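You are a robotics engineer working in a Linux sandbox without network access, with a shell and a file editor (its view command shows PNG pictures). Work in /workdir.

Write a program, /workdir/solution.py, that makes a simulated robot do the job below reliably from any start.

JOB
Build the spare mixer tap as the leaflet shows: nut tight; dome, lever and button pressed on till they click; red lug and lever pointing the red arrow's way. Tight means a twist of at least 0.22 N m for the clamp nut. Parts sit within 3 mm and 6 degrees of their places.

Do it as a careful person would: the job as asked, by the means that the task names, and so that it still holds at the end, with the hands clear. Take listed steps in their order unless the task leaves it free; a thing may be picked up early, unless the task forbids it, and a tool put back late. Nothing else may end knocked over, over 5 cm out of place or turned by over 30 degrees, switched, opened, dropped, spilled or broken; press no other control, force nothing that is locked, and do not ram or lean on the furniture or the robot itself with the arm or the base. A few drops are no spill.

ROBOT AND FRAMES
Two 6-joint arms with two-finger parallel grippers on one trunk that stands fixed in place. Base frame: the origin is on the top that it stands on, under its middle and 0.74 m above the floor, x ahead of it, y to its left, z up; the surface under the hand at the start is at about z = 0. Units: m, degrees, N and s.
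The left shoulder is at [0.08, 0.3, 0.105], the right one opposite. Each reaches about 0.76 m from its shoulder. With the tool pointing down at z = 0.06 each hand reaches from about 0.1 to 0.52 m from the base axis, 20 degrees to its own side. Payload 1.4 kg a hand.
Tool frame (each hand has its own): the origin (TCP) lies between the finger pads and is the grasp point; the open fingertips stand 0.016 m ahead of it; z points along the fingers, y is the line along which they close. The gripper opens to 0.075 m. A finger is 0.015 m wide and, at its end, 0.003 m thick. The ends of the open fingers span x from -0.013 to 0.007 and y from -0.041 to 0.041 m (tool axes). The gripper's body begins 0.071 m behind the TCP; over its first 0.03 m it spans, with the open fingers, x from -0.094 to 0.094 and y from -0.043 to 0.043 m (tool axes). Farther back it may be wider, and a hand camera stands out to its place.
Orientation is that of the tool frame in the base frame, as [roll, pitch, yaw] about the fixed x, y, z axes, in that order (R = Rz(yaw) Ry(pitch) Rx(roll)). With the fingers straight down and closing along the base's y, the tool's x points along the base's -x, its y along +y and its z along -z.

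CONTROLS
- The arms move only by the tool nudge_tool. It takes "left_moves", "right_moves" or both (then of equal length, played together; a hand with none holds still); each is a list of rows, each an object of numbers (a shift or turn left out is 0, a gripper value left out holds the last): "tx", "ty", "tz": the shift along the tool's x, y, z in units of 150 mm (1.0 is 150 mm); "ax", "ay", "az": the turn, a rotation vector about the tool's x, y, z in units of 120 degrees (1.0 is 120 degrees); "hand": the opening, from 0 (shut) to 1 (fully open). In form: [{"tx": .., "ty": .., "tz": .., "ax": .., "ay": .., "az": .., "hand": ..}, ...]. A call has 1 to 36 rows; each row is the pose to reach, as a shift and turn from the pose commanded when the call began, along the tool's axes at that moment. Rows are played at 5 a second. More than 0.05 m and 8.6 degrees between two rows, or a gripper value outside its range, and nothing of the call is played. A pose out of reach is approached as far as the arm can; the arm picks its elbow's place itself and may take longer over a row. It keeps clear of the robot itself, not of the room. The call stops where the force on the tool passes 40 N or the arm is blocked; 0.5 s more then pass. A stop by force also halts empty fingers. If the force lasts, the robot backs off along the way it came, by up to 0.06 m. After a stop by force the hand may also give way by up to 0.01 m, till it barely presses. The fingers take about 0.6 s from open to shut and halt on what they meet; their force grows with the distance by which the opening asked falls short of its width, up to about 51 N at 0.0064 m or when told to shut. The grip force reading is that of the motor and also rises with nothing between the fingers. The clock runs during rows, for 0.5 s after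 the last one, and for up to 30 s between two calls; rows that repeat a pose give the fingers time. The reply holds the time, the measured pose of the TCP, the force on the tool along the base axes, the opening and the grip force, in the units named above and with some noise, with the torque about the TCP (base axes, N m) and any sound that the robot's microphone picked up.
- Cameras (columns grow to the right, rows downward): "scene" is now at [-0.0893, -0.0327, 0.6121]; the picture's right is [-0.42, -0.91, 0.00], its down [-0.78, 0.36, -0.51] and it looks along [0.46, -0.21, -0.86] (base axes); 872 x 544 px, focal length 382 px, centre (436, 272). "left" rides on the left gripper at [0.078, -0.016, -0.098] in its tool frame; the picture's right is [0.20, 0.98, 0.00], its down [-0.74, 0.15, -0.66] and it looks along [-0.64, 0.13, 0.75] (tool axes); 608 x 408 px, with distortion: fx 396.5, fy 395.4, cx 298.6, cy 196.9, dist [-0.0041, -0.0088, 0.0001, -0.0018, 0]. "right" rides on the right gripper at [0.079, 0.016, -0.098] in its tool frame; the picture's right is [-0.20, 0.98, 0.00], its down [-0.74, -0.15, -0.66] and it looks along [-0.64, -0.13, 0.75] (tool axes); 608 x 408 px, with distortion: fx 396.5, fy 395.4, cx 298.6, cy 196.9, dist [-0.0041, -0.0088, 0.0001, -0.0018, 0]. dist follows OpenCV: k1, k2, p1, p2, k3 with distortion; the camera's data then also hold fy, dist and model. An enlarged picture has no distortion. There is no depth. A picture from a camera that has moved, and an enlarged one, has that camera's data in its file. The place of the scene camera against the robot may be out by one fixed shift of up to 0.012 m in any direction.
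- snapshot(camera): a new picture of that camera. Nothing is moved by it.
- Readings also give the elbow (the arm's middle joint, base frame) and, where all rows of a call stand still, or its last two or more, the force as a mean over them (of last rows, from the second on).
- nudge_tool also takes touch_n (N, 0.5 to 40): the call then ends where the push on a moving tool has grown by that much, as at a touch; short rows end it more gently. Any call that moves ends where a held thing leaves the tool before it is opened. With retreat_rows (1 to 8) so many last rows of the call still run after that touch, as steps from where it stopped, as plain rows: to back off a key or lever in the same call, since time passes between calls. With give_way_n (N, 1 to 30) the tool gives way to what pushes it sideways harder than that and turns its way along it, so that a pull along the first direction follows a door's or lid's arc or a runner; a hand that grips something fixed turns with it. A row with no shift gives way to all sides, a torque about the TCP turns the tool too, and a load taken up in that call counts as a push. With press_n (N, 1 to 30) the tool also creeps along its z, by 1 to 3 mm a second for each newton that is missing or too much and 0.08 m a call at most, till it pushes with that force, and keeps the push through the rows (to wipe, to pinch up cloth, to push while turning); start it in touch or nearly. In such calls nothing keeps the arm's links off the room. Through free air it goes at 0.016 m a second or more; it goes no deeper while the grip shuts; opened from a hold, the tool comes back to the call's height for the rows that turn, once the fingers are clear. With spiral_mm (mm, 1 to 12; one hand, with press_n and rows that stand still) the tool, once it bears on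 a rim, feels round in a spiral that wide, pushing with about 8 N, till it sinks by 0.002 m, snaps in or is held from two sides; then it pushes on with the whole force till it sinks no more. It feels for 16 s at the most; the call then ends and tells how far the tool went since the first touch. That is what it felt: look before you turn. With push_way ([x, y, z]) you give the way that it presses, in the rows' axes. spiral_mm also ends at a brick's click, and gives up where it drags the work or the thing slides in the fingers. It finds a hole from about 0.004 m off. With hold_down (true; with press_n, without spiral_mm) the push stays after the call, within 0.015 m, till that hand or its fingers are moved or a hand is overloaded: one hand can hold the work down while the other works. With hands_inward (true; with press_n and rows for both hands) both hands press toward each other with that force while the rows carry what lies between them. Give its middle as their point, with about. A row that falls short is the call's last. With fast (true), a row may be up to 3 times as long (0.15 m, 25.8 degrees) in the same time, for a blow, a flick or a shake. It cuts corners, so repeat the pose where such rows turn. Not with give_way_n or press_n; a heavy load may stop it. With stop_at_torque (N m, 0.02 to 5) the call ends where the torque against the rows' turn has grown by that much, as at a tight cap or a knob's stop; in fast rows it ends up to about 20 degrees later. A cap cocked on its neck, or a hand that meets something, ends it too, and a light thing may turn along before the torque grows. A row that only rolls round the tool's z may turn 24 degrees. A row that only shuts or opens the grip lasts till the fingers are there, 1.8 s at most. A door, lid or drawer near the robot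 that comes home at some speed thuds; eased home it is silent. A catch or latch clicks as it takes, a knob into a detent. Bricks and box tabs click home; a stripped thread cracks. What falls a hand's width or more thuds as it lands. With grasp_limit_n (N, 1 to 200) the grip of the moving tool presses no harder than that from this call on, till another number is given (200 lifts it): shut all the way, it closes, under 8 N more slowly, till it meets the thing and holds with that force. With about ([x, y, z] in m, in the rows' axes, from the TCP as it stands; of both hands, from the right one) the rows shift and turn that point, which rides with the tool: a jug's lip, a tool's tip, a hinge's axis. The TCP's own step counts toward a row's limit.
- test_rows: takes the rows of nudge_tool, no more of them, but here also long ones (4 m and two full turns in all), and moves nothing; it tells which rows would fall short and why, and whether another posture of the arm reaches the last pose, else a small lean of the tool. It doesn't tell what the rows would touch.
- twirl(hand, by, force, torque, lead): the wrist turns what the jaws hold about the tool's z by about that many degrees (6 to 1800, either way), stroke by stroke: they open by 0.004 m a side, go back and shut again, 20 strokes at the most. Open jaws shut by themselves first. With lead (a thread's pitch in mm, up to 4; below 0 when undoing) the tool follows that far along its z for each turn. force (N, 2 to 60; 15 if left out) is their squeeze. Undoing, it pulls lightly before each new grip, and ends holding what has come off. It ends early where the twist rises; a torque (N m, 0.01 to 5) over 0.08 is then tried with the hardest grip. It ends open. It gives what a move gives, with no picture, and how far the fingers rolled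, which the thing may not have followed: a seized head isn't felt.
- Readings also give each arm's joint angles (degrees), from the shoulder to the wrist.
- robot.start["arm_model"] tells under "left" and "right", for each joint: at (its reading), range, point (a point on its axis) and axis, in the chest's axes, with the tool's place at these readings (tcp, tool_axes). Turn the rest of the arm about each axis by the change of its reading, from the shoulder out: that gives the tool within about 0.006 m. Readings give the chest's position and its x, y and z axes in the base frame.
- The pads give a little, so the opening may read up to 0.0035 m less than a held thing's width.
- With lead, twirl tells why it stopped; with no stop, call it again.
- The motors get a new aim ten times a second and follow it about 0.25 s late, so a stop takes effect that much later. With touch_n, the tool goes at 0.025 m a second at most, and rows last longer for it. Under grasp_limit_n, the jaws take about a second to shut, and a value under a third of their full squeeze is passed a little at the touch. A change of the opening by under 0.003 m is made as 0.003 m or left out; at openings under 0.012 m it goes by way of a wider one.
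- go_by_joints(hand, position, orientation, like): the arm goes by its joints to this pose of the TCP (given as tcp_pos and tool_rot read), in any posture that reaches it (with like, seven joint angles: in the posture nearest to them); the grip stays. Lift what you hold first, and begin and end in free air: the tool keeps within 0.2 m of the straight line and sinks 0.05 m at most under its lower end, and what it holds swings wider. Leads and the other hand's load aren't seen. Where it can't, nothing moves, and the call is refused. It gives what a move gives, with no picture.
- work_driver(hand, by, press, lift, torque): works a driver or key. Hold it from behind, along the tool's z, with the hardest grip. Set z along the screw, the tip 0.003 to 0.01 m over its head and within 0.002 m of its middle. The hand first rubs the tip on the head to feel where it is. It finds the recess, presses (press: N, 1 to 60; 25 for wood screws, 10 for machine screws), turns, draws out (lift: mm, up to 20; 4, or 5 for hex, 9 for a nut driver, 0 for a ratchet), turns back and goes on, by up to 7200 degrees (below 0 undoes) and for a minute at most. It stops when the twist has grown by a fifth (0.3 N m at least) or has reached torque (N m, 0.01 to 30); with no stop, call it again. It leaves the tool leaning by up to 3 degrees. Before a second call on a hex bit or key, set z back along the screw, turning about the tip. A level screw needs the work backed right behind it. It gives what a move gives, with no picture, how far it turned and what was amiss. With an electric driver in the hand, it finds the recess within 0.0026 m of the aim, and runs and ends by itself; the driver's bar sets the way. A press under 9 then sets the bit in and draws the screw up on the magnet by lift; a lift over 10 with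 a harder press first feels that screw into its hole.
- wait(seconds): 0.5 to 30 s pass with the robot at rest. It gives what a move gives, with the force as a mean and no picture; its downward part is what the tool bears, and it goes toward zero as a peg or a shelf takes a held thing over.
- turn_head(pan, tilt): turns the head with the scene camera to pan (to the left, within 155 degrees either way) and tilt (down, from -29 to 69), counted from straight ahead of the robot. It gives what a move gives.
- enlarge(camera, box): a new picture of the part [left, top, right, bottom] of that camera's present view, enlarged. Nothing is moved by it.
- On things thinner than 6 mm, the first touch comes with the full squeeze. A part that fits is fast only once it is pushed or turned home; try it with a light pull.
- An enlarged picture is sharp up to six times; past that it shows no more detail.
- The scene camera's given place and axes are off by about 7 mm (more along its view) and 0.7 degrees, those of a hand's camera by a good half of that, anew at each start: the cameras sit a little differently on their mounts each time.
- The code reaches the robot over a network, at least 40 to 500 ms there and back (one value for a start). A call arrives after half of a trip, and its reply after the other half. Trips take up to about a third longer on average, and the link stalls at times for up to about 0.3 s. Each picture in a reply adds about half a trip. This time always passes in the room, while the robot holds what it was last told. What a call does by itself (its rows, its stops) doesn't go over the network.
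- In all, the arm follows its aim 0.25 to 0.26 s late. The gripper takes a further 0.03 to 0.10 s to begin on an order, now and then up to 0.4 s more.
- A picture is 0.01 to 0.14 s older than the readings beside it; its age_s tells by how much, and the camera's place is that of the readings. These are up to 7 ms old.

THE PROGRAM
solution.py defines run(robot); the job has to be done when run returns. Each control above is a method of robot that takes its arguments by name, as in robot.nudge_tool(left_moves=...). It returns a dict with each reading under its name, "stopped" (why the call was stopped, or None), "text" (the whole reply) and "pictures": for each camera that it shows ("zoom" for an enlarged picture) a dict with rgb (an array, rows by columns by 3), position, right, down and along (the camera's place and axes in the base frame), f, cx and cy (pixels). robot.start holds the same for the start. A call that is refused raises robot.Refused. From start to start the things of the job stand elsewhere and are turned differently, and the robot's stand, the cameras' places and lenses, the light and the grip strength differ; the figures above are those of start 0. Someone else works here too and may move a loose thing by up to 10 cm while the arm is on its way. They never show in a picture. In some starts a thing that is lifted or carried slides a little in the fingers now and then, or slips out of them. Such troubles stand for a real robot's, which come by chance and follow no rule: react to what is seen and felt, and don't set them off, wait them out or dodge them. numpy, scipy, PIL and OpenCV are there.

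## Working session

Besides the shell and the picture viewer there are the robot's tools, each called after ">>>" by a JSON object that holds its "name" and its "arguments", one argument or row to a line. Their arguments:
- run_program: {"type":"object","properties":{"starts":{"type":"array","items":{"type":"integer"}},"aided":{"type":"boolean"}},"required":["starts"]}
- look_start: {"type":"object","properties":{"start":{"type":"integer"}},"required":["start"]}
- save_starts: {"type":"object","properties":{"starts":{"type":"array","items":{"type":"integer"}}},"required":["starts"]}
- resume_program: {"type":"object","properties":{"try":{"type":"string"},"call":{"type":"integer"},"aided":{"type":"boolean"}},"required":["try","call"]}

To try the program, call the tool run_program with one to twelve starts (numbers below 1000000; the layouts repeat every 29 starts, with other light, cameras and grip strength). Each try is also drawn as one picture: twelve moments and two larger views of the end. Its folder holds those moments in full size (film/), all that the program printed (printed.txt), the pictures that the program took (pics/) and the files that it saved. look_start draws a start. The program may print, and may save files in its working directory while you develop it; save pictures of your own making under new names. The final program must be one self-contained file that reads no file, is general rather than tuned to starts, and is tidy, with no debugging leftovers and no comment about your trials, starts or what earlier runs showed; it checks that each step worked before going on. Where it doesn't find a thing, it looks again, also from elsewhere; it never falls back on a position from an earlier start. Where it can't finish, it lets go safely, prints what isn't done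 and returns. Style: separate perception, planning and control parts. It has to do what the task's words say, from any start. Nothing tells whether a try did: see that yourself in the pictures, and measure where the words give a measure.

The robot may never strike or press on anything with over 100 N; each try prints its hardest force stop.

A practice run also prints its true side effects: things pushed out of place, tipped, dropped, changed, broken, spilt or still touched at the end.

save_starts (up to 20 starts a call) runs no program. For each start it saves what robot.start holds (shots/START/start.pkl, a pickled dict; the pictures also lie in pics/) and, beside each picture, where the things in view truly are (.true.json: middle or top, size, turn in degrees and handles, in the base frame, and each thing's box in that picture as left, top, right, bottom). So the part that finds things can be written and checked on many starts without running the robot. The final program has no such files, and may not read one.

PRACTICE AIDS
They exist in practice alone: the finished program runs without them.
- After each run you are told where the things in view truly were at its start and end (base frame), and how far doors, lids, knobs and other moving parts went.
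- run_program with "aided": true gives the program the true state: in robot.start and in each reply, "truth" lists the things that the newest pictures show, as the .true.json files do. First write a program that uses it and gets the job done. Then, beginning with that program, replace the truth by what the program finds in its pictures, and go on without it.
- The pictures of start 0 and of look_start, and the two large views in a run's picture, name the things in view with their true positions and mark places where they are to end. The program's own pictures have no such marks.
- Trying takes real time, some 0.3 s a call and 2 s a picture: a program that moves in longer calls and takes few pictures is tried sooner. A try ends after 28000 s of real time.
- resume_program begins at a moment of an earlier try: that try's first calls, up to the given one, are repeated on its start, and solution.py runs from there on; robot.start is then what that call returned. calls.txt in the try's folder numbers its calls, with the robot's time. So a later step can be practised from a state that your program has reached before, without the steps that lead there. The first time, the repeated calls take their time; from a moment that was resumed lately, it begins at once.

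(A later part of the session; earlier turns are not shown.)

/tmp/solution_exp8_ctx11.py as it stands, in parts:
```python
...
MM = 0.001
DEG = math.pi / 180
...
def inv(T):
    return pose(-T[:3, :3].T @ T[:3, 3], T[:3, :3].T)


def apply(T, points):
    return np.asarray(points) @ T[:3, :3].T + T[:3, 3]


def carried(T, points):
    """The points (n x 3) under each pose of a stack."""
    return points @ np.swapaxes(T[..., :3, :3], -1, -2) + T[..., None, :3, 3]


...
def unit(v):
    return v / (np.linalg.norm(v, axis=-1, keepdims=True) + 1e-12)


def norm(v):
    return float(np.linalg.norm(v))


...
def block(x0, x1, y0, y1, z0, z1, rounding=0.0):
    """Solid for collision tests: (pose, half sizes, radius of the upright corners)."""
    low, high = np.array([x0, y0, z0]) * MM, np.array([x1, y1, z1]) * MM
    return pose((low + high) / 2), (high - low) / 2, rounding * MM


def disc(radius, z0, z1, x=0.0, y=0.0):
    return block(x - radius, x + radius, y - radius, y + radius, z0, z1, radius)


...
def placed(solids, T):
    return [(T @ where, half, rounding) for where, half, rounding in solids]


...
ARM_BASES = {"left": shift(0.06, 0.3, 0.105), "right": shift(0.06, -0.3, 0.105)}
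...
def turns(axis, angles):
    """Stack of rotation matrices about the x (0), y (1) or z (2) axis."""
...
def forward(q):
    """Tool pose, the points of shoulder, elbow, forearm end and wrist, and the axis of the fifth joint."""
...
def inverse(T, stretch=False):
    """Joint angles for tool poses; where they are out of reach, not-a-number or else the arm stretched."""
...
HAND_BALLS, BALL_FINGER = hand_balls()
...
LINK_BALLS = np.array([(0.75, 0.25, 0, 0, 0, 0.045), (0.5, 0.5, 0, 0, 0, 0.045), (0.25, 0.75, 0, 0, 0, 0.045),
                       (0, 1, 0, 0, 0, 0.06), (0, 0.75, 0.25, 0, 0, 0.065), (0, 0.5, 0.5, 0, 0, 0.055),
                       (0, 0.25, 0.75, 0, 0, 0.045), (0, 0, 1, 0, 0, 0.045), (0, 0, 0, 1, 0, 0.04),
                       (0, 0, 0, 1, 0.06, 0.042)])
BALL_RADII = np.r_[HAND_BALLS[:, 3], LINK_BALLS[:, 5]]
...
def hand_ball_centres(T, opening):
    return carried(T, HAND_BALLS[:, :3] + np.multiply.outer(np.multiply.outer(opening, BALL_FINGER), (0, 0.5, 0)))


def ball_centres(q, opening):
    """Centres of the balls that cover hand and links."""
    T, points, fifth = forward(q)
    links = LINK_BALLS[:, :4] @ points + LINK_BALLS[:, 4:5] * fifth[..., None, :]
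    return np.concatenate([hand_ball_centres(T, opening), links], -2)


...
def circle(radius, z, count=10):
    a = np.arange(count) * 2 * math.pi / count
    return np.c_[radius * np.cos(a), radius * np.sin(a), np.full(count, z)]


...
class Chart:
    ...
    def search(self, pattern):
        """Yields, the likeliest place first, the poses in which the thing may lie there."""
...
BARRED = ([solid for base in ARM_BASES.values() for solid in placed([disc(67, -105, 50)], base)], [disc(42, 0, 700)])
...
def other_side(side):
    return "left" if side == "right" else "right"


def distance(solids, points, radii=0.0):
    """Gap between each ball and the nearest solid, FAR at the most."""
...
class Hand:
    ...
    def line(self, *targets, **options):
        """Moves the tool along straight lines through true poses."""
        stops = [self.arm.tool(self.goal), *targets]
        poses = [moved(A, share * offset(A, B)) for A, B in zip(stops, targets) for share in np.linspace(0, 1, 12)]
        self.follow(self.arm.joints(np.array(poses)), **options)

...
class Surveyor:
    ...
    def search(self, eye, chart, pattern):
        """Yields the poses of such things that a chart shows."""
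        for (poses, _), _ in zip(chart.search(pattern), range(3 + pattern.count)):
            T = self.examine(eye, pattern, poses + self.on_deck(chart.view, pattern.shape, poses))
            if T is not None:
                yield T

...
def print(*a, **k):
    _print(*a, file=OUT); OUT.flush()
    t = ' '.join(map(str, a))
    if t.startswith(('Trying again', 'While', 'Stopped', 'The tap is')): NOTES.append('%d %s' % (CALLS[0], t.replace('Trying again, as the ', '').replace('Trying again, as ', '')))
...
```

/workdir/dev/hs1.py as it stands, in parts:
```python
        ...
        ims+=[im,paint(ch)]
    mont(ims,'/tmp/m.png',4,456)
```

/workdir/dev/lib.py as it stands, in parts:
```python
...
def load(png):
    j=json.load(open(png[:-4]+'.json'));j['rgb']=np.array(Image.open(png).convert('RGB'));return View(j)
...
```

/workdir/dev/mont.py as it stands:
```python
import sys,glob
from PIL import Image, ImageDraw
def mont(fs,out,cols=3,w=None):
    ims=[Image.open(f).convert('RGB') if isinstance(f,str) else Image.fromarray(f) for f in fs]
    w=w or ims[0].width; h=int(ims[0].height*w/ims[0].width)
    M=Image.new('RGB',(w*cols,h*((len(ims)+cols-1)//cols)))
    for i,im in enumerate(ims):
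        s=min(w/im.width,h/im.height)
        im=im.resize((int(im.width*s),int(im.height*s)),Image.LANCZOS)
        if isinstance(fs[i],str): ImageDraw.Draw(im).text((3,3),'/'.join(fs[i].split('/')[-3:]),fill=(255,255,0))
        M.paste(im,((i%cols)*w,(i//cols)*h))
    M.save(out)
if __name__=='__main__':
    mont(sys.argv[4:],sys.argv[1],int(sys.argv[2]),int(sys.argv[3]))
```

>>> {"name": "run_program", "arguments": {
  "starts": [0]
}}

```text
start 0: the program ran to its end; ended at 312 s after 1406 calls; force stops 0; side effects: none; picture: runs/023_start0/film.png
truly, at the start (base frame, m): mixer tap body middle [0.318, -0.182, 0.064], turned -88.0 degrees; deck gasket middle [0.238, 0.066, 0.016], turned -3.0 degrees; deck plate middle [0.242, 0.158, 0.02], turned -3.0 degrees; swivel spout middle [0.42, -0.645, 0.023], turned 26.0 degrees; bearing ring middle [0.244, -0.691, 0.004], turned -87.0 degrees; tap cartridge middle [0.639, -0.425, 0.026], turned -30.0 degrees; clamp nut middle [0.324, -0.392, 0.009], turned 35.0 degrees; dome cover middle [0.253, -0.532, 0.013], turned -77.0 degrees; steel lever middle [0.117, -0.549, 0.017], turned -99.0 degrees; lever button middle [0.159, -0.207, 0.005], turned -44.0 degrees; spout stand middle [0.453, -0.495, 0.029], turned -90.0 degrees; leaflet middle [0.539, -0.115, 0.133], turned -94.0 degrees; plate rest middle [0.24, 0.112, 0.007], turned -93.0 degrees
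truly, at the end (base frame, m): mixer tap body middle [0.318, -0.182, 0.064], turned -88.0 degrees; deck gasket middle [0.238, 0.066, 0.016], turned -3.0 degrees; deck plate middle [0.242, 0.158, 0.02], turned -3.0 degrees; bearing ring middle [0.134, -0.377, 0.004], turned -10.0 degrees; swivel spout middle [0.42, -0.645, 0.023], turned 26.0 degrees; bearing ring middle [0.244, -0.691, 0.004], turned -87.0 degrees; tap cartridge middle [0.639, -0.425, 0.026], turned -30.0 degrees; clamp nut middle [0.324, -0.392, 0.009], turned 35.0 degrees; dome cover middle [0.253, -0.532, 0.013], turned -77.0 degrees; steel lever middle [0.117, -0.549, 0.017], turned -99.0 degrees; lever button middle [0.159, -0.207, 0.005], turned -44.0 degrees
done 0
```

```bash
cd /workdir/dev; cat > pr1.py <<'EOF'
from lib import *
import re,collections
P=pickle.load(open('/workdir/runs/023_start0/probes.pkl','rb'))
print(len(P));c=collections.Counter()
for side,Q,t in P:
    m=re.search(r'\(row (\d+): ([^;]*);',t)
    c[side,m.group(2) if m else t[:50]]+=1
for k,v in c.most_common(12):print(v,k)
for side,Q,t in P[:12]:print(t[:330])
EOF
python pr1.py
```

```text
1400
683 ('right', 'every row is in reach')
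382 ('right', "the arm would meet the robot's body")
187 ('left', 'every row is in reach')
103 ('left', "the arm would meet the robot's body")
19 ('right', 'joint 6 at its end (1 is at the shoulder)')
8 ('right', 'joint 4 at its end (1 is at the shoulder)')
7 ('right', 'the arm would meet the other arm')
7 ('left', 'joint 6 at its end (1 is at the shoulder)')
2 ('left', 'joint 4, 6 at its end (1 is at the shoulder)')
1 ('right', 'joint 4, 6 at its end (1 is at the shoulder)')
1 ('left', 'the arm would meet the other arm')
right hand would fall short: row 34 (row 34: the arm would meet the robot's body; short by 0.002 m and 3.0 degrees; no clear posture reaches the last pose from here; it does with the tool turned by [10.0, 6.0, 9.0] degrees about the base axes)
every row is in reach
right hand would fall short: row 34 (row 34: the arm would meet the robot's body; short by 0.003 m and 2.0 degrees; no clear posture reaches the last pose from here; it does with the tool turned by [-11.0, -11.0, -1.0] degrees about the base axes)
every row is in reach
every row is in reach
right hand would fall short: row 29, 30, 31, 32, 33, 34 (row 29: the arm would meet the robot's body; short by 0.004 m and 1.0 degrees; no clear posture reaches the last pose from here)
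every row is in reach
right hand would fall short: row 17, 19, 20, 21, 22, 23, 24, 25, 26, 27, 28, 29, 30, 31, 32, 33, 34 (row 17: the arm would meet the other arm; short by 0.008 m and 286.0 degrees; no clear posture reaches the last pose from here; it does with the tool turned by [11.0, -10.0, 1.0] degrees about the base axes)
right hand would fall short: row 31, 32, 33, 34 (row 31: the arm would meet the robot's body; short by 0.003 m and 1.0 degrees; no clear posture reaches the last pose from here; it does with the tool turned by [-7.0, -13.0, -2.0] degrees about the base axes)
every row is in reach
every row is in reach
every row is in reach
```

```bash
cd /workdir/dev; cat > pr2.py <<'EOF'
from lib import *
import re,collections
P=pickle.load(open('/workdir/runs/023_start0/probes.pkl','rb'))
free=[];bad=[]
for side,Q,t in P:
    m=re.search(r'\(row (\d+): ([^;]*); short by ([\d.]+) m and ([\d.]+)',t)
    if not m: free+=[(side,q) for q in Q[[-1,-6,-12]]]
    elif 'body' in m.group(2):
        k=int(m.group(1))-1
        if float(m.group(4))<8 and float(m.group(3))<.012 and k>8:
            bad.append((side,Q[k],float(m.group(3)),float(m.group(4))))
            if k>3: free.append((side,Q[k-3]))
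pickle.dump((free,bad),open('/tmp/probes.pkl','wb'))
print(len(free),len(bad))
nh=len(HAND_BALLS)
def gaps(side,q):
    c=apply(ARM_BASES[side],ball_centres(q,.075))
    own=placed([disc(67,-105,50)],ARM_BASES[side]);oth=placed([disc(67,-105,50)],ARM_BASES[other_side(side)])
    a=distance(own,c[:nh],BALL_RADII[:nh]);b=distance(oth,c,BALL_RADII);t=distance(BARRED[1],c,BALL_RADII)
    return c,a,b,t
rows=[]
for side,q,s,d in bad:
    c,a,b,t=gaps(side,q);rows.append((a.min(),a.argmin(),b.min(),b.argmin(),t.min(),t.argmin()))
R=np.array(rows);kind=R[:,[0,2,4]].argmin(1)
for k,n in enumerate(('own','other','trunk')):
    r=R[kind==k];print(n,len(r),np.percentile(r[:,2*k]*1e3,[0,10,25,50,75,90,100]).round())
    for ball,cnt in collections.Counter(r[:,2*k+1].astype(int)).most_common(14):
        x=r[r[:,2*k+1]==ball,2*k]*1e3;print('   ',ball,(HAND_BALLS[ball]*1e3).round() if ball<nh else LINK_BALLS[ball-nh],cnt,np.percentile(x,[0,25,50,75,100]).round())
EOF
python pr2.py
```

```text
3060 450
own 370 [-26. -15.  -9.  -2.  10.  21.  39.]
    65 [  87.   14. -111.   23.] 80 [-26. -12.  -4.   5.  29.]
    66 [  87.  -14. -111.   23.] 63 [-23.  -6.   4.  13.  29.]
    18 [ -3.  13. -59.  10.] 50 [-16.  -7.  -0.   8.  39.]
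    40 [ -3. -13. -59.  10.] 43 [-15.  -2.   2.  20.  36.]
    22 [ 5. -1. 15.  1.] 25 [-14.  -8.  -3.  13.  38.]
    36 [ -1. -10. -42.   8.] 18 [-20. -12.  -7.  -4.  24.]
    0 [ 5.  1. 15.  1.] 14 [-15.  -3.   9.  14.  35.]
    14 [ -1.  10. -42.   8.] 11 [-16. -12. -10.  -2.  24.]
    42 [-60. -13. -59.  10.] 11 [-14.  -6.   2.   5.  35.]
    20 [-60.  13. -59.  10.] 9 [-14.  -8.  -3.  -0.  18.]
    19 [-30.  13. -59.  10.] 9 [-13.  -3.  -0.   1.  28.]
    41 [-30. -13. -59.  10.] 9 [-14.  -7.  -3.   8.  36.]
    43 [-89. -10. -55.   8.] 8 [-16.  -7.   2.   5.  15.]
    11 [  0.   7. -29.   6.] 4 [-15. -13. -12.  -3.  20.]
other 7 [-13. -12.  -9.  -4.  19.  29.  32.]
    21 [-89.  10. -55.   8.] 3 [-13. -10.  -8.   9.  26.]
    23 [-4. -1. 15.  1.] 1 [11. 11. 11. 11. 11.]
    43 [-89. -10. -55.   8.] 1 [-4. -4. -4. -4. -4.]
    0 [ 5.  1. 15.  1.] 1 [32. 32. 32. 32. 32.]
    39 [-72.  -9. -50.   7.] 1 [-11. -11. -11. -11. -11.]
trunk 73 [-85. -62. -51. -30.  -5.  15.  37.]
    76 [0.    0.    0.    1.    0.06  0.042] 43 [-75. -53. -39.  -6.  26.]
    71 [0.    0.75  0.25  0.    0.    0.065] 6 [-22.  -7.   0.   2.  37.]
    21 [-89.  10. -55.   8.] 4 [-37. -35. -32. -19.  15.]
    73 [0.    0.25  0.75  0.    0.    0.045] 4 [-56. -56. -40. -23. -21.]
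    72 [0.    0.5   0.5   0.    0.    0.055] 3 [-85. -74. -63. -31.   1.]
    65 [  87.   14. -111.   23.] 3 [-50. -33. -16. -15. -14.]
    74 [0.    0.    1.    0.    0.    0.045] 2 [-62. -62. -61. -60. -60.]
    20 [-60.  13. -59.  10.] 2 [-39. -34. -30. -25. -20.]
    66 [  87.  -14. -111.   23.] 1 [-9. -9. -9. -9. -9.]
    43 [-89. -10. -55.   8.] 1 [-10. -10. -10. -10. -10.]
    0 [ 5.  1. 15.  1.] 1 [23. 23. 23. 23. 23.]
    36 [ -1. -10. -42.   8.] 1 [9. 9. 9. 9. 9.]
    63 [  30.    0. -119.   13.] 1 [-23. -23. -23. -23. -23.]
    40 [ -3. -13. -59.  10.] 1 [-25. -25. -25. -25. -25.]
```

```bash
cd /workdir/dev; cat > pr3.py <<'EOF'
from lib import *
free,bad=pickle.load(open('/tmp/probes.pkl','rb'))
nh=len(HAND_BALLS)
def mirror(side,q): return q if side=='right' else q*np.array([-1,1,1,1,-1,-1])
F=np.array([mirror(s,q) for s,q in free]);Bd=np.array([mirror(b[0],b[1]) for b in bad])
def cen(Q): return hand_ball_centres(forward(Q)[0],.075)
cF,cB=cen(F),cen(Bd)
near=np.hypot(cB[...,0],cB[...,1]).min(1)<.13
Bd,cB=Bd[near],cB[near]
ims=[]
def frames(Q):
    sw=turns(2,Q[:,0]);up=sw@turns(1,Q[:,1])
    return {'base':np.tile(np.eye(3),(len(Q),1,1)),'swing':sw}
for name in('base','swing'):
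    f=np.einsum('nji,nbj->nbi',frames(F)[name],cF)
    for z0 in (-.09,-.06,-.03,0,.03,.06,.09,.12):
        im=np.full((300,300,3),255,np.uint8)
        d=HAND_BALLS[:,3]**2-(f[...,2]-z0)**2
        for p,r in zip(f[d>0],np.sqrt(d[d>0])):
            cv2.circle(im,(int(150+p[0]*1e3),int(150-p[1]*1e3)),int(r*1e3),(120,200,120),-1)
        for r in(50,100):cv2.circle(im,(150,150),r,(0,0,255),1)
        cv2.putText(im,'%s %d'%(name,z0*1e3),(3,14),0,.5,(0,0,0));ims.append(im)
mont(ims,'/tmp/m.png',4,300)
EOF
python pr3.py
```

```text
(no output)
```

View /tmp/m.png

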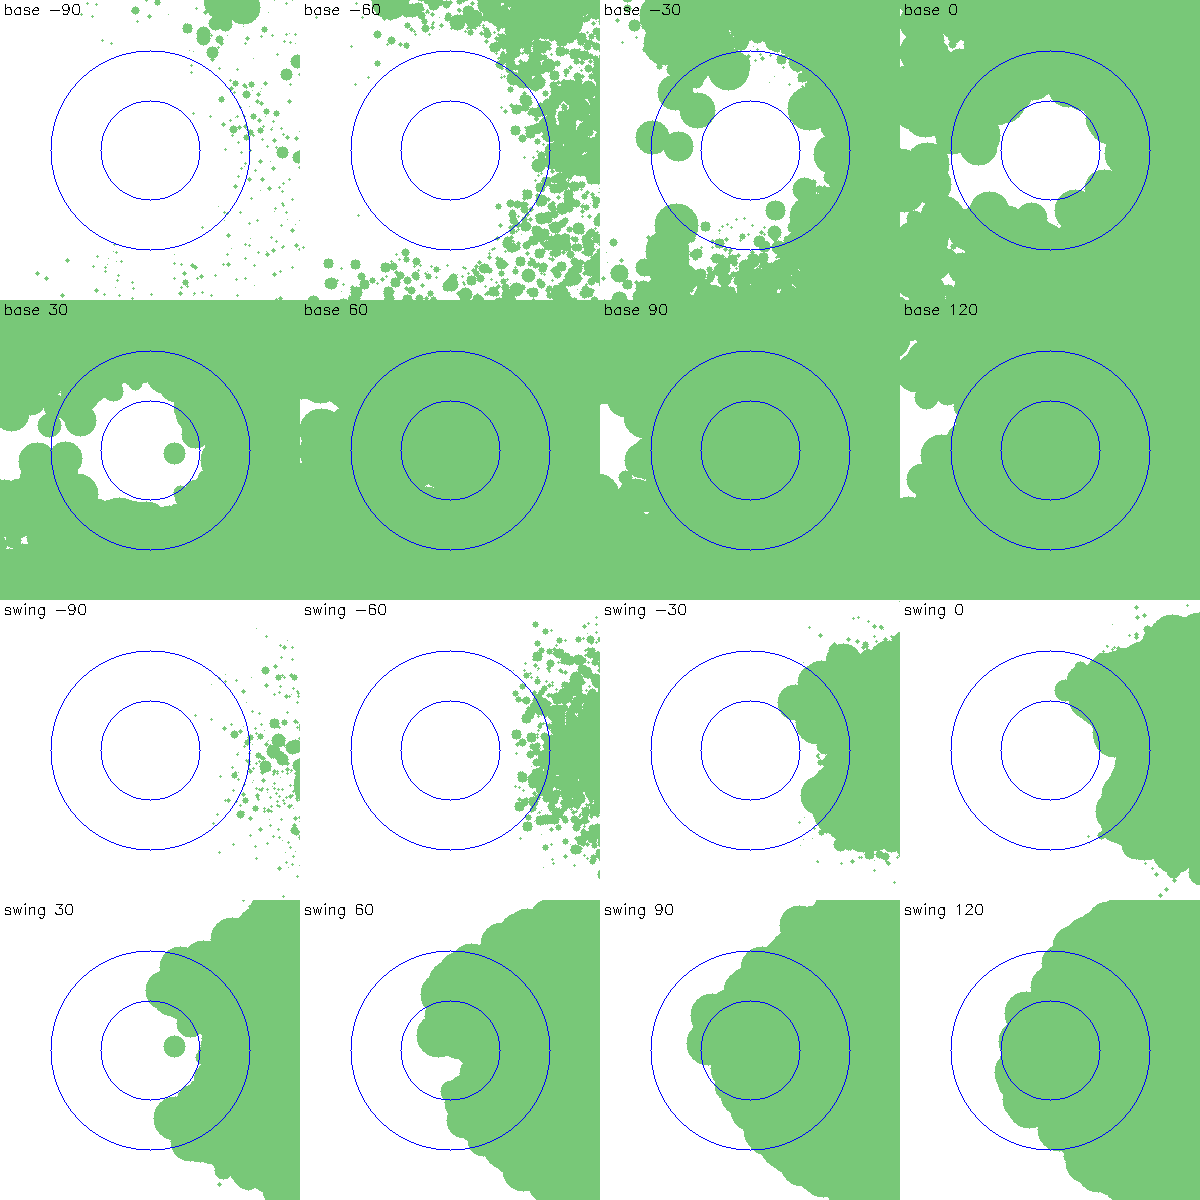

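```bash
cd /workdir/dev; cat > pr4.py <<'EOF'
from lib import *
free,bad=pickle.load(open('/tmp/probes.pkl','rb'))
nh=len(HAND_BALLS)
def mirror(side,q): return q if side=='right' else q*np.array([-1,1,1,1,-1,-1])
F=np.array([mirror(s,q) for s,q in free]);Bd=np.array([mirror(b[0],b[1]) for b in bad])
def cen(Q): return hand_ball_centres(forward(Q)[0],.075)
cF,cB=cen(F),cen(Bd)
near=np.hypot(cB[...,0],cB[...,1]).min(1)<.14
Bd,cB=Bd[near],cB[near]
g=distance([disc(67,-105,50)],cB,HAND_BALLS[:,3]);o=np.argsort(-g.min(1))
for i in o[:45]:
    k=g[i].argmin();T=forward(Bd[i])[0]
    print((Bd[i]/DEG).round().astype(int),'gap',round(g[i,k]*1e3),'ball',k,(cB[i,k]*1e3).round().astype(int),'tcp',(T[:3,3]*1e3).round().astype(int),'z',T[:3,2].round(1))
EOF
python pr4.py
```

```text
[102   0  27  83 -13 -17] gap 50 ball 0 [ -7 125 -14] tcp [ 19 154   2] z [ 0.3 -0.3 -0.9]
[ 99  -1  37  66 -16 -34] gap 50 ball 0 [ 21 143 -64] tcp [ 40 177 -47] z [ 0.3 -0.1 -0.9]
[86  2 24 75  9  4] gap 50 ball 0 [-57 185 -22] tcp [-16 187 -13] z [-0.2 -0.2 -1. ]
[ 99  -6  46  59  -8 -77] gap 50 ball 0 [ 42 140 -86] tcp [ 38 180 -78] z [ 0.2 -0.1 -1. ]
[88  4 27 63 -3  8] gap 50 ball 0 [-27 218 -64] tcp [ 12 217 -47] z [ 0.  -0.1 -1. ]
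[80 16 28 72  0 -3] gap 48 ball 65 [ 17 135  69] tcp [ 32 162 -70] z [-0.1 -0.4 -0.9]
[104 -11  32  65   4 -33] gap 47 ball 65 [ 27 124  86] tcp [-36 200 -15] z [-0.1  0.1 -1. ]
[105 -18  28  65 -16  29] gap 46 ball 66 [-62  97  99] tcp [-32 214  24] z [ 0.2  0.3 -0.9]
[ 81 -23  60  44   9 102] gap 45 ball 42 [  6 122 -44] tcp [-40 198 -85] z [-0.1  0.2 -1. ]
[ 86 -21  57  51  25  87] gap 45 ball 42 [-20 120 -29] tcp [-98 174 -53] z [-0.4  0.1 -0.9]
[ 91  -5  29  62  -7 -10] gap 44 ball 65 [ 13 125  82] tcp [ 23 222 -21] z [ 0.1  0.1 -1. ]
[102  -6  37  58 -10 -30] gap 42 ball 65 [ 38 124  65] tcp [  8 203 -49] z [ 0.2  0.  -1. ]
[ 64 -27  60  47  35 -74] gap 39 ball 18 [ 11 116 -32] tcp [ 17 176 -80] z [-0.5  0.4 -0.8]
[106 -14  31  66   4 -25] gap 39 ball 65 [  8 108  95] tcp [-49 194  -2] z [-0.1  0.1 -1. ]
[-81  12  32  78   7  20] gap 38 ball 22 [  21 -105  -54] tcp [  57 -125  -47] z [ 0.   0.5 -0.8]
[106 -11  52  55 -18 -46] gap 38 ball 18 [ -4 115 -26] tcp [ 39 158 -73] z [ 0.3 -0.  -0.9]
[105 -11  32  69 -13 -13] gap 37 ball 65 [  4  94 103] tcp [ -1 184  -6] z [ 0.2  0.1 -1. ]
[-100  -18   57   55   29   65] gap 36 ball 41 [  26 -110  -25] tcp [  90 -153  -56] z [ 0.5 -0.  -0.9]
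[69 -6 39 74 14 26] gap 36 ball 22 [  7 104 -44] tcp [-10 139 -28] z [-0.3 -0.2 -0.9]
[-108  -15   43   68    5   52] gap 36 ball 40 [ -26 -110   18] tcp [   0 -152  -42] z [ 0.1  0.1 -1. ]
[-60  -8  43  69  -1 -58] gap 35 ball 0 [ 30 -99 -62] tcp [  35 -141  -55] z [-0.1  0.2 -1. ]
[ 64 -19  57  56  32  70] gap 35 ball 42 [ 21 110 -32] tcp [-52 175 -45] z [-0.5  0.2 -0.8]
[103 -10  38  61  -9 -30] gap 35 ball 65 [ 37 113  76] tcp [  4 193 -36] z [ 0.1  0.1 -1. ]
[-75 -17  56  53 -15 -64] gap 34 ball 18 [ -15 -110  -27] tcp [ -43 -161  -79] z [-0.3 -0.  -1. ]
[ 76 -27  56  52  18 -64] gap 34 ball 18 [  9 111 -18] tcp [ 28 161 -75] z [-0.3  0.2 -0.9]
[ 83 -21  57  56  25  83] gap 33 ball 42 [-12 109 -27] tcp [-91 161 -53] z [-0.4  0.  -0.9]
[105 -19  47  65   2 -72] gap 33 ball 18 [-10 109   8] tcp [ -6 155 -54] z [-0.  -0.1 -1. ]
[102  -6  39  78 -24 -39] gap 33 ball 18 [  8 109  36] tcp [ 65 135 -11] z [ 0.5 -0.3 -0.8]
[ 96 -29  59  52   1 102] gap 32 ball 42 [ -8 109 -26] tcp [-63 174 -75] z [-0.   0.1 -1. ]
[ 95 -22  56  56 -13 -79] gap 32 ball 19 [ 18 107 -20] tcp [ 66 155 -68] z [ 0.2  0.  -1. ]
[ 90 -21  44  72  15 -88] gap 32 ball 18 [ 12 108  24] tcp [  1 153 -39] z [-0.3 -0.1 -1. ]
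[ 79 -29  41  79   0   0] gap 31 ball 2 [-19  98 -10] tcp [20 96 -1] z [ 0. -0. -1.]
[115 -26  41  77  -1  -5] gap 31 ball 0 [-69  71 -23] tcp [-39  96  -8] z [ 0. -0. -1.]
[-103  -19   43   70   17  -75] gap 31 ball 18 [ -20 -106   24] tcp [ -27 -148  -41] z [ 0.3  0.  -1. ]
[107 -21  45  66  -3 -50] gap 30 ball 18 [-26 104  19] tcp [  0 149 -39] z [ 0.1  0.  -1. ]
[100  -4  35  76   1  -7] gap 30 ball 65 [-12  78 102] tcp [-19 128 -31] z [ 0.  -0.3 -1. ]
[ 87 -20  51  57  -2 -49] gap 30 ball 65 [95 73 44] tcp [ 47 147 -66] z [ 0.  0. -1.]
[94 -7 34 57 -7 17] gap 30 ball 66 [-26 116  59] tcp [ -7 215 -41] z [ 0.1  0.1 -1. ]
[ 62 -19  42  76   1  -2] gap 29 ball 66 [ 31  23 102] tcp [ 47  93 -20] z [-0.1 -0.1 -1. ]
[ 94 -12  32  64   1  11] gap 29 ball 66 [-18  98  90] tcp [-24 198 -11] z [-0.   0.1 -1. ]
[97  4 36 78  0  2] gap 29 ball 66 [-2 88 98] tcp [-16 112 -41] z [ 0.  -0.5 -0.9]
[ 80   1  36  73  -6 -20] gap 29 ball 65 [52 84 91] tcp [ 55 126 -44] z [ 0.1 -0.4 -0.9]
[ 89 -10  32  59   4 -12] gap 29 ball 65 [ 11 112  74] tcp [  1 215 -23] z [-0.1  0.1 -1. ]
[-99   6  35  76  -4  -3] gap 29 ball 65 [-12 -96  92] tcp [ -33 -120  -46] z [ 0.   0.5 -0.9]
[42 -4 49 65 26 48] gap 29 ball 40 [43 96 -6] tcp [ 19 154 -53] z [-0.5  0.1 -0.8]
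```

```bash
cd /workdir/dev; cat > pr5.py <<'EOF'
from lib import *
free,bad=pickle.load(open('/tmp/probes.pkl','rb'))
nh=len(HAND_BALLS)
def mirror(side,q): return q if side=='right' else q*np.array([-1,1,1,1,-1,-1])
F=np.array([mirror(s,q) for s,q in free]);Bd=np.array([mirror(b[0],b[1]) for b in bad])
def cen(Q): return ball_centres(Q,.075)*1e3
cF,cB=cen(F),cen(Bd);R=BALL_RADII*1e3
groups={'tip':(BALL_FINGER!=0)&(HAND_BALLS[:,2]>-.02),'froot':(BALL_FINGER!=0)&(HAND_BALLS[:,2]<=-.02),'body':np.isin(np.arange(nh),range(44,62)),'cam':np.arange(nh)>=62}
ims=[]
for name,m in groups.items():
  for ax in ((0,1,2,-60,-20),(0,1,2,-20,20),(1,2,0,-25,25),(0,2,1,-25,25)):
    f=cF[:,:nh][:,m].reshape(-1,3);r=np.tile(R[:nh][m],len(cF))
    im=np.full((400,400,3),255,np.uint8)
    k=(f[:,ax[2]]>ax[3])&(f[:,ax[2]]<ax[4])
    for p,rr in zip(f[k],r[k]):cv2.circle(im,(int(200+p[ax[0]]),int(200-p[ax[1]])),2,(0,140,0),-1)
    for g in range(0,400,50):cv2.line(im,(g,0),(g,400),(200,200,255));cv2.line(im,(0,g),(400,g),(200,200,255))
    cv2.putText(im,'%s %s'%(name,ax),(3,14),0,.5,(200,0,0));ims.append(im)
mont(ims,'/tmp/m.png',4,300)
EOF
python pr5.py
```

```text
(no output)
```

View /tmp/m.png

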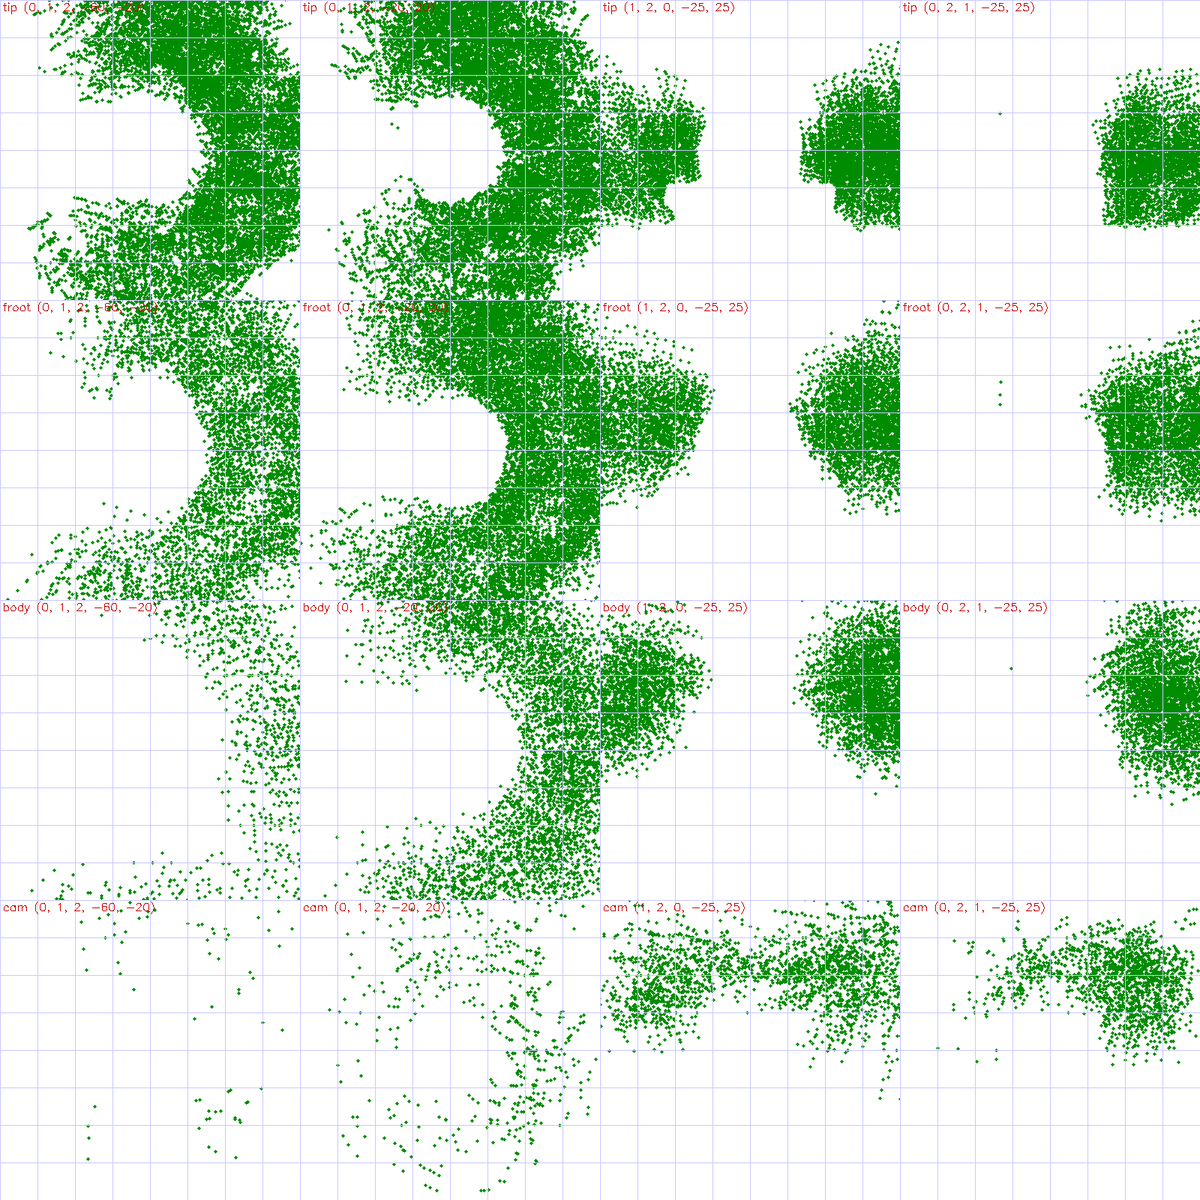

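```bash
cd /workdir/dev; cat > pr6.py <<'EOF'
from lib import *
free,bad=pickle.load(open('/tmp/probes.pkl','rb'))
nh=len(HAND_BALLS)
def mirror(side,q): return q if side=='right' else q*np.array([-1,1,1,1,-1,-1])
F=np.array([mirror(s,q) for s,q in free]);Bd=np.array([mirror(b[0],b[1]) for b in bad])
B=ARM_BASES['right']
def prep(Q):
    c=apply(B,ball_centres(Q,.075));pts=apply(B,forward(Q)[1]);a,b=pts[:,0,None],pts[:,1,None]
    u=unit(b-a);s=np.clip(((c[:,:nh]-a)*u).sum(-1),0,.264)
    return c,np.linalg.norm(c[:,:nh]-a-s[...,None]*u,axis=-1)-BALL_RADII[:nh]
dF,dB=prep(F),prep(Bd)
names='r top hx hy btop upper trunk foot foottop'.split()
def parts(p,d):
    r,top,hx,hy,bt,up,tr,fr,ft=p;c,u=d
    cyl=[s for b in ARM_BASES.values() for s in placed([disc(r,-105,top)],b)]
    box=[s for b in ARM_BASES.values() for s in placed([block(-hx,hx,-hy,hy,-105,bt)],b)]
    return [distance(cyl,c[:,:nh],BALL_RADII[:nh]),distance(box,c[:,:nh],BALL_RADII[:nh]),u-up*MM,distance([disc(tr,0,700)],c,BALL_RADII),distance([disc(fr,0,ft)],c,BALL_RADII)]
def gap(p,d): return np.min([g.min(1) for g in parts(p,d)],0)*1e3
def res(p): return np.r_[gap(p,dB)+1.5,np.minimum(gap(p,dF),0)*.6]
p=np.array([66,30,58,112,-42,25,30,60,70.])
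r=least_squares(res,p,diff_step=.02,loss='soft_l1',f_scale=3,max_nfev=25);p=r.x
print(dict(zip(names,p.round(1))))
P=parts(p,dB);g=np.array([x.min(1) for x in P])*1e3;k=g.argmin(0)
for j,n in enumerate('cyl box upper trunk foot'.split()):
    if (k==j).any():print(n,(k==j).sum(),np.percentile(g[j,k==j],[0,10,25,50,75,90,100]).round())
print('free',np.percentile(gap(p,dF),[0,1,3,10]).round())
for i in np.argsort(-g.min(0))[:30]:
    b=P[k[i]][i].argmin();T=forward(Bd[i])[0]
    print((Bd[i]/DEG).round().astype(int),'gaps',g[:,i].round().astype(int),'ball',b,(dB[0][i,b]*1e3).round().astype(int),'z',T[:3,2].round(1))
EOF
python pr6.py
```

```text
{'r': np.float64(65.8), 'top': np.float64(14.2), 'hx': np.float64(33.8), 'hy': np.float64(109.2), 'btop': np.float64(-46.3), 'upper': np.float64(27.7), 'trunk': np.float64(-13.8), 'foot': np.float64(51.9), 'foottop': np.float64(71.4)}
cyl 167 [-14.  -6.  -3.  -1.   2.   5.  17.]
box 145 [-16.  -7.  -4.  -1.   1.   3.   9.]
upper 92 [-21.  -9.  -4.   0.   7.  12.  18.]
trunk 29 [-29. -13.  -6.   0.  13.  19.  33.]
foot 17 [-13.  -8.  -6.   1.   5.  13.  15.]
free [-26. -15.  -4.   3.]
[ 87   1  -3  83 -10  74] gaps [ 50  50 178  33  50] ball 63 [ 11 -30 305] z [ 0.2  0.2 -1. ]
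[86  2 24 75  9  4] gaps [50 50 46 26 39] ball 21 [ 18  -9 134] z [-0.2 -0.2 -1. ]
[ 89 -10  32  59   4 -12] gaps [50 50 54 21 28] ball 21 [  2 -15 152] z [-0.1  0.1 -1. ]
[102  -6  39  78 -24 -39] gaps [35 21 56 19 40] ball 76 [  6 -47 190] z [ 0.5 -0.3 -0.8]
[ 91  -5  29  62  -7 -10] gaps [50 50 62 19 25] ball 21 [ 12  -4 138] z [ 0.1  0.1 -1. ]
[-88 -50  46  77  26 -47] gaps [20 44 18 50 50] ball 65 [   7 -313  169] z [ 0.4 -0.2 -0.9]
[ 74 -52  47  81  10 104] gaps [17 50 18 50 50] ball 35 [  40 -229  140] z [-0.1  0.3 -1. ]
[91  9 15 78 -2  3] gaps [50 50 64 17 22] ball 20 [  8 -10 138] z [ 0.  -0.2 -1. ]
[ -9 -17  48  64  -3 -26] gaps [25 50 16 50 50] ball 65 [ 102 -355  167] z [-0.1 -0.  -1. ]
[ 94 -12  32  64   1  11] gaps [50 50 46 16 36] ball 76 [ 41 -17 270] z [-0.   0.1 -1. ]
[  8 -25  48  66  15 -35] gaps [16 50 16 50 50] ball 65 [ 113 -341  158] z [-0.   0.3 -1. ]
[ 94 -14  44  54  -1 -82] gaps [ 50  50 111  25  15] ball 35 [ 54 -33  89] z [ 0.   0.1 -1. ]
[ 20 -39  46  69   9 -31] gaps [27 50 15 50 50] ball 65 [  94 -337  177] z [ 0.2  0.2 -1. ]
[104 -14  42  60 -28  69] gaps [50 50 93 17 14] ball 11 [ 18 -68  80] z [ 0.5  0.2 -0.9]
[ 45 -52  44  78  39 -54] gaps [21 50 14 50 50] ball 65 [ 107 -312  164] z [-0.3  0.6 -0.7]
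[-25 -43  46  67  22 -35] gaps [24 50 13 50 50] ball 65 [  73 -349  167] z [ 0.5  0.2 -0.9]
[107 -42  46  64   5 -25] gaps [33 42 13 50 50] ball 65 [  89 -264  175] z [-0.2  0.3 -0.9]
[-129  -42   46   66   12  -29] gaps [32 32 13 50 50] ball 65 [  13 -294  174] z [-0.1 -0.4 -0.9]
[105 -18  28  65 -16  29] gaps [50 50 70 13 42] ball 76 [ -9 -40 314] z [ 0.2  0.3 -0.9]
[ 48 -39  45  72  11 -30] gaps [30 29 12 50 50] ball 65 [ 102 -315  184] z [ 0.   0.3 -1. ]
[-80 -53  45  72  11 -30] gaps [27 50 12 50 50] ball 65 [  17 -304  180] z [ 0.3 -0.4 -0.9]
[-91 -27  46  57  -1 -17] gaps [18 40 12 50 50] ball 65 [  32 -354  161] z [-0.  -0.2 -1. ]
[86 24 -7 75  8 71] gaps [ 50  50 207  40  11] ball 23 [33 20 84] z [-0.1 -0.  -1. ]
[ 88 -50  44  66  26 -31] gaps [30 50 11 50 50] ball 65 [  88 -276  173] z [-0.4  0.5 -0.8]
[ 86 -33  46  60   6 -21] gaps [24 39 11 50 50] ball 65 [  91 -257  166] z [-0.1  0.3 -0.9]
[-78 -15  46  59 -10 -12] gaps [17 25 11 50 50] ball 65 [  50 -368  159] z [-0.2 -0.  -1. ]
[106 -14  31  66   4 -25] gaps [50 50 58 10 35] ball 76 [-19 -34 281] z [-0.1  0.1 -1. ]
[108 -16  45  54 -13  56] gaps [50 40 87 29 10] ball 13 [-12 -61  83] z [ 0.2  0.2 -1. ]
[ 94 -55  46  60  30 -29] gaps [21 50 10 50 50] ball 65 [  75 -262  163] z [-0.5  0.5 -0.7]
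[-49 -59  46  56  -8  -1] gaps [29 50  9 50 50] ball 65 [  80 -318  171] z [ 0.4 -0.6 -0.7]
```

```bash
cd /workdir/dev; cat > pr7.py <<'EOF'
from lib import *
free,bad=pickle.load(open('/tmp/probes.pkl','rb'))
nh=len(HAND_BALLS)
def mirror(side,q): return q if side=='right' else q*np.array([-1,1,1,1,-1,-1])
F=np.array([mirror(s,q) for s,q in free]);Bd=np.array([mirror(b[0],b[1]) for b in bad])
B=ARM_BASES['right']
def prep(Q):
    return apply(B,ball_centres(Q,.075)),apply(B,forward(Q)[1]),B@forward(Q)[0]
def seg(c,a,b):
    u=unit(b-a);L=np.linalg.norm(b-a,axis=-1);s=np.clip(((c-a)*u).sum(-1),0,L)
    return np.linalg.norm(c-a-s[...,None]*u,axis=-1)
dF,dB=prep(F),prep(Bd)
names='r top hx hy btop upper x0 z0 x1 tr foot foottop cx cy cz cr'.split()
def parts(p,d):
    r,top,hx,hy,bt,up,x0,z0,x1,tr,fr,ft,cx,cy,cz,cr=p;c,pts,T=d
    R=np.tile(BALL_RADII,1).copy();c=c.copy();c[:,65]=c[:,66]=carried(T,np.array([[cx,cy,cz]])*MM)[:,0];R[65:67]=cr*MM
    cyl=[s for b in ARM_BASES.values() for s in placed([disc(r,-105,top)],b)]
    box=[s for b in ARM_BASES.values() for s in placed([block(-hx,hx,-hy,hy,-105,bt)],b)]
    return [distance(cyl,c[:,:nh],R[:nh]),distance(box,c[:,:nh],R[:nh]),seg(c[:,:nh],pts[:,0,None],pts[:,1,None])-R[:nh]-up*MM,
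      seg(c,np.array([x0,0,z0])*MM,np.array([x1,0,500])*MM)-R-tr*MM,distance([disc(fr,0,ft)],c,R)]
def gap(p,d): return np.min([g.min(1) for g in parts(p,d)],0)*1e3
def res(p): return np.r_[gap(p,dB)+1.5,np.minimum(gap(p,dF),0)*.6]
p=np.array([66,14,34,109,-46,28,-10,70,-60,20,52,70.,87,16,-111,23])
r=least_squares(res,p,diff_step=.01,loss='soft_l1',f_scale=3,max_nfev=30,x_scale=5);p=r.x
print(dict(zip(names,p.round(1).tolist())))
P=parts(p,dB);g=np.array([x.min(1) for x in P])*1e3;k=g.argmin(0)
for j,n in enumerate('cyl box upper trunk foot'.split()):
    if (k==j).any():print(n,(k==j).sum(),np.percentile(g[j,k==j],[0,10,25,50,75,90,100]).round())
print('free',np.percentile(gap(p,dF),[0,1,3,10]).round())
for i in np.argsort(-g.min(0))[:16]:
    b=P[k[i]][i].argmin();T=forward(Bd[i])[0]
    print((Bd[i]/DEG).round().astype(int),'gaps',g[:,i].round().astype(int),'ball',b,(dB[0][i,b]*1e3).round().astype(int),'z',T[:3,2].round(1))
O=pickle.load(open('/tmp/oor.pkl','rb'))
for o in O:
    if 'body' in ' '.join(o['msg']) and o['run'].startswith(('02','017')):
        q=mirror(o['side'],inverse(inv(ARM_BASES[o['side']])@o['end'],True))[None]
        d=(apply(B,ball_centres(q,o['op'])),)+prep(q)[1:]
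        print(o['run'][-7:],o['n'],[int(x.min()*1e3) for x in parts(p,d)],end='; ')
EOF
python pr7.py
```

```text
{'r': 53.4, 'top': 8.8, 'hx': 33.9, 'hy': 108.0, 'btop': -45.3, 'upper': 49.2, 'x0': -37.7, 'z0': 112.5, 'x1': -205.8, 'tr': 44.4, 'foot': 49.0, 'foottop': 69.9, 'cx': 74.6, 'cy': 19.5, 'cz': -133.7, 'cr': 23.2}
cyl 1 [-1. -1. -1. -1. -1. -1. -1.]
box 142 [-15.  -6.  -4.  -2.   1.   3.   9.]
upper 259 [-12.  -5.  -3.  -1.   1.   3.   8.]
trunk 35 [-15.  -9.  -3.  -1.   2.   6.  14.]
foot 13 [-11.  -5.  -4.  -1.   4.   7.  13.]
free [-9. -3.  0.  4.]
[ 87   1  -3  83 -10  74] gaps [ 50  50 156  14  50] ball 65 [-45 -26 287] z [ 0.2  0.2 -1. ]
[75  2 27 55  1 73] gaps [ 50  50 152  13  37] ball 65 [  3 -15 169] z [ 0.   0.1 -1. ]
[86 24 -7 75  8 71] gaps [ 50  50 187  14  13] ball 23 [33 20 84] z [-0.1 -0.  -1. ]
[105 -18  28  65 -16  29] gaps [50 50 84  9 45] ball 20 [-17 -35 199] z [ 0.2  0.3 -0.9]
[24 -9 46 74 18 24] gaps [ 23   9  10 177  50] ball 22 [ 104 -235   54] z [-0.4  0.1 -0.9]
[-53 -31  58  65  38  92] gaps [ 18  37   8 133  50] ball 43 [ 131 -337   86] z [ 0.5  0.4 -0.8]
[ 86 -21  57  51  25  87] gaps [50  8 47 30 27] ball 43 [  65 -176   61] z [-0.4  0.1 -0.9]
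[86  2 24 75  9  4] gaps [50 50 48  8 42] ball 21 [ 18  -9 134] z [-0.2 -0.2 -1. ]
[ 45 -52  44  78  39 -54] gaps [ 50  50   8 145  50] ball 65 [ 107 -312  164] z [-0.3  0.6 -0.7]
[-88 -50  46  77  26 -47] gaps [34 44  8 87 50] ball 65 [   7 -313  169] z [ 0.4 -0.2 -0.9]
[80 16 28 72  0 -3] gaps [50 46 36 61  8] ball 21 [ 58 -29  46] z [-0.1 -0.4 -0.9]
[ 78  36  -7  19  15 -16] gaps [ 11   7 246 113  50] ball 5 [103 247  58] z [-0.1  0.7 -0.7]
[ 42 -38  60  62  32 100] gaps [ 19  19   7 105  50] ball 56 [ 112 -230  107] z [-0.3  0.5 -0.8]
[46 -6 44 71  7 36] gaps [ 26   7  20 142  50] ball 22 [ 102 -231   44] z [-0.3 -0.2 -0.9]
[ 85  52 -32  85  -4  -1] gaps [50  7 77 62 45] ball 21 [ 61 177  50] z [ 0.1 -0.2 -1. ]
[83 27 -2 52 -1 93] gaps [ 50   6 226  76  50] ball 0 [ 72 184  46] z [ 0.   0.2 -1. ]
_start2 403 [49, 3, 211, 95, 50]; _start2 416 [39, 4, 222, 91, 50]; _start2 431 [49, 3, 212, 94, 50]; _start2 444 [41, 3, 222, 91, 50]; _start6 230 [14, 33, 0, 149, 50]; _start6 240 [17, 44, 1, 176, 50]; _start6 250 [19, 46, 5, 151, 50]; _start6 260 [21, 50, 6, 161, 50]; _start6 270 [19, 48, 5, 166, 50]; _start6 280 [18, 50, 4, 206, 50]; _start8 251 [15, 38, 0, 212, 50]; _start8 264 [15, 29, 0, 158, 50]; _start8 274 [20, 50, 6, 145, 50]; _start8 284 [21, 44, 7, 190, 50]; _start8 297 [19, 4, 4, 146, 50]; _start8 309 [20, 48, 4, 203, 50]; start55 114 [50, 50, 204, 96, 50]; start43 353 [42, 2, 28, 109, 50]; start43 367 [49, 0, 37, 70, 50]; start46 443 [27, 7, 236, 92, 50]; start46 458 [22, 6, 236, 114, 50]; start46 470 [27, 15, 12, 79, 50]; start47 487 [42, 3, 27, 38, 50]; start47 498 [29, 0, 14, 77, 50]; start47 509 [42, 3, 27, 38, 50]; start47 522 [49, 7, 34, 7, 50]; start49 208 [46, 5, 31, 162, 50]; start49 217 [31, 0, 16, 158, 50]; start49 224 [26, 6, 11, 131, 50]; start49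 233 [33, 2, 19, 128, 50]; start49 240 [37, -3, 22, 176, 50]; start54 116 [35, 0, 20, 104, 50]; start54 128 [42, -1, 12, 127, 50]; start54 233 [29, 1, 14, 108, 50]; start54 245 [30, 1, 15, 106, 50]; start54 257 [34, 1, 19, 94, 50]; start54 267 [37, 0, 22, 95, 50]; start54 277 [36, 0, 21, 95, 50]; start54 287 [35, 0, 21, 96, 50]; start54 297 [38, 0, 23, 94, 50]; start54 307 [36, 0, 21, 94, 50]; start54 317 [37, 0, 22, 94, 50]; start54 327 [36, 0, 21, 95, 50]; start54 337 [36, 0, 21, 96, 50]; start54 347 [36, 0, 21, 96, 50]; 
```

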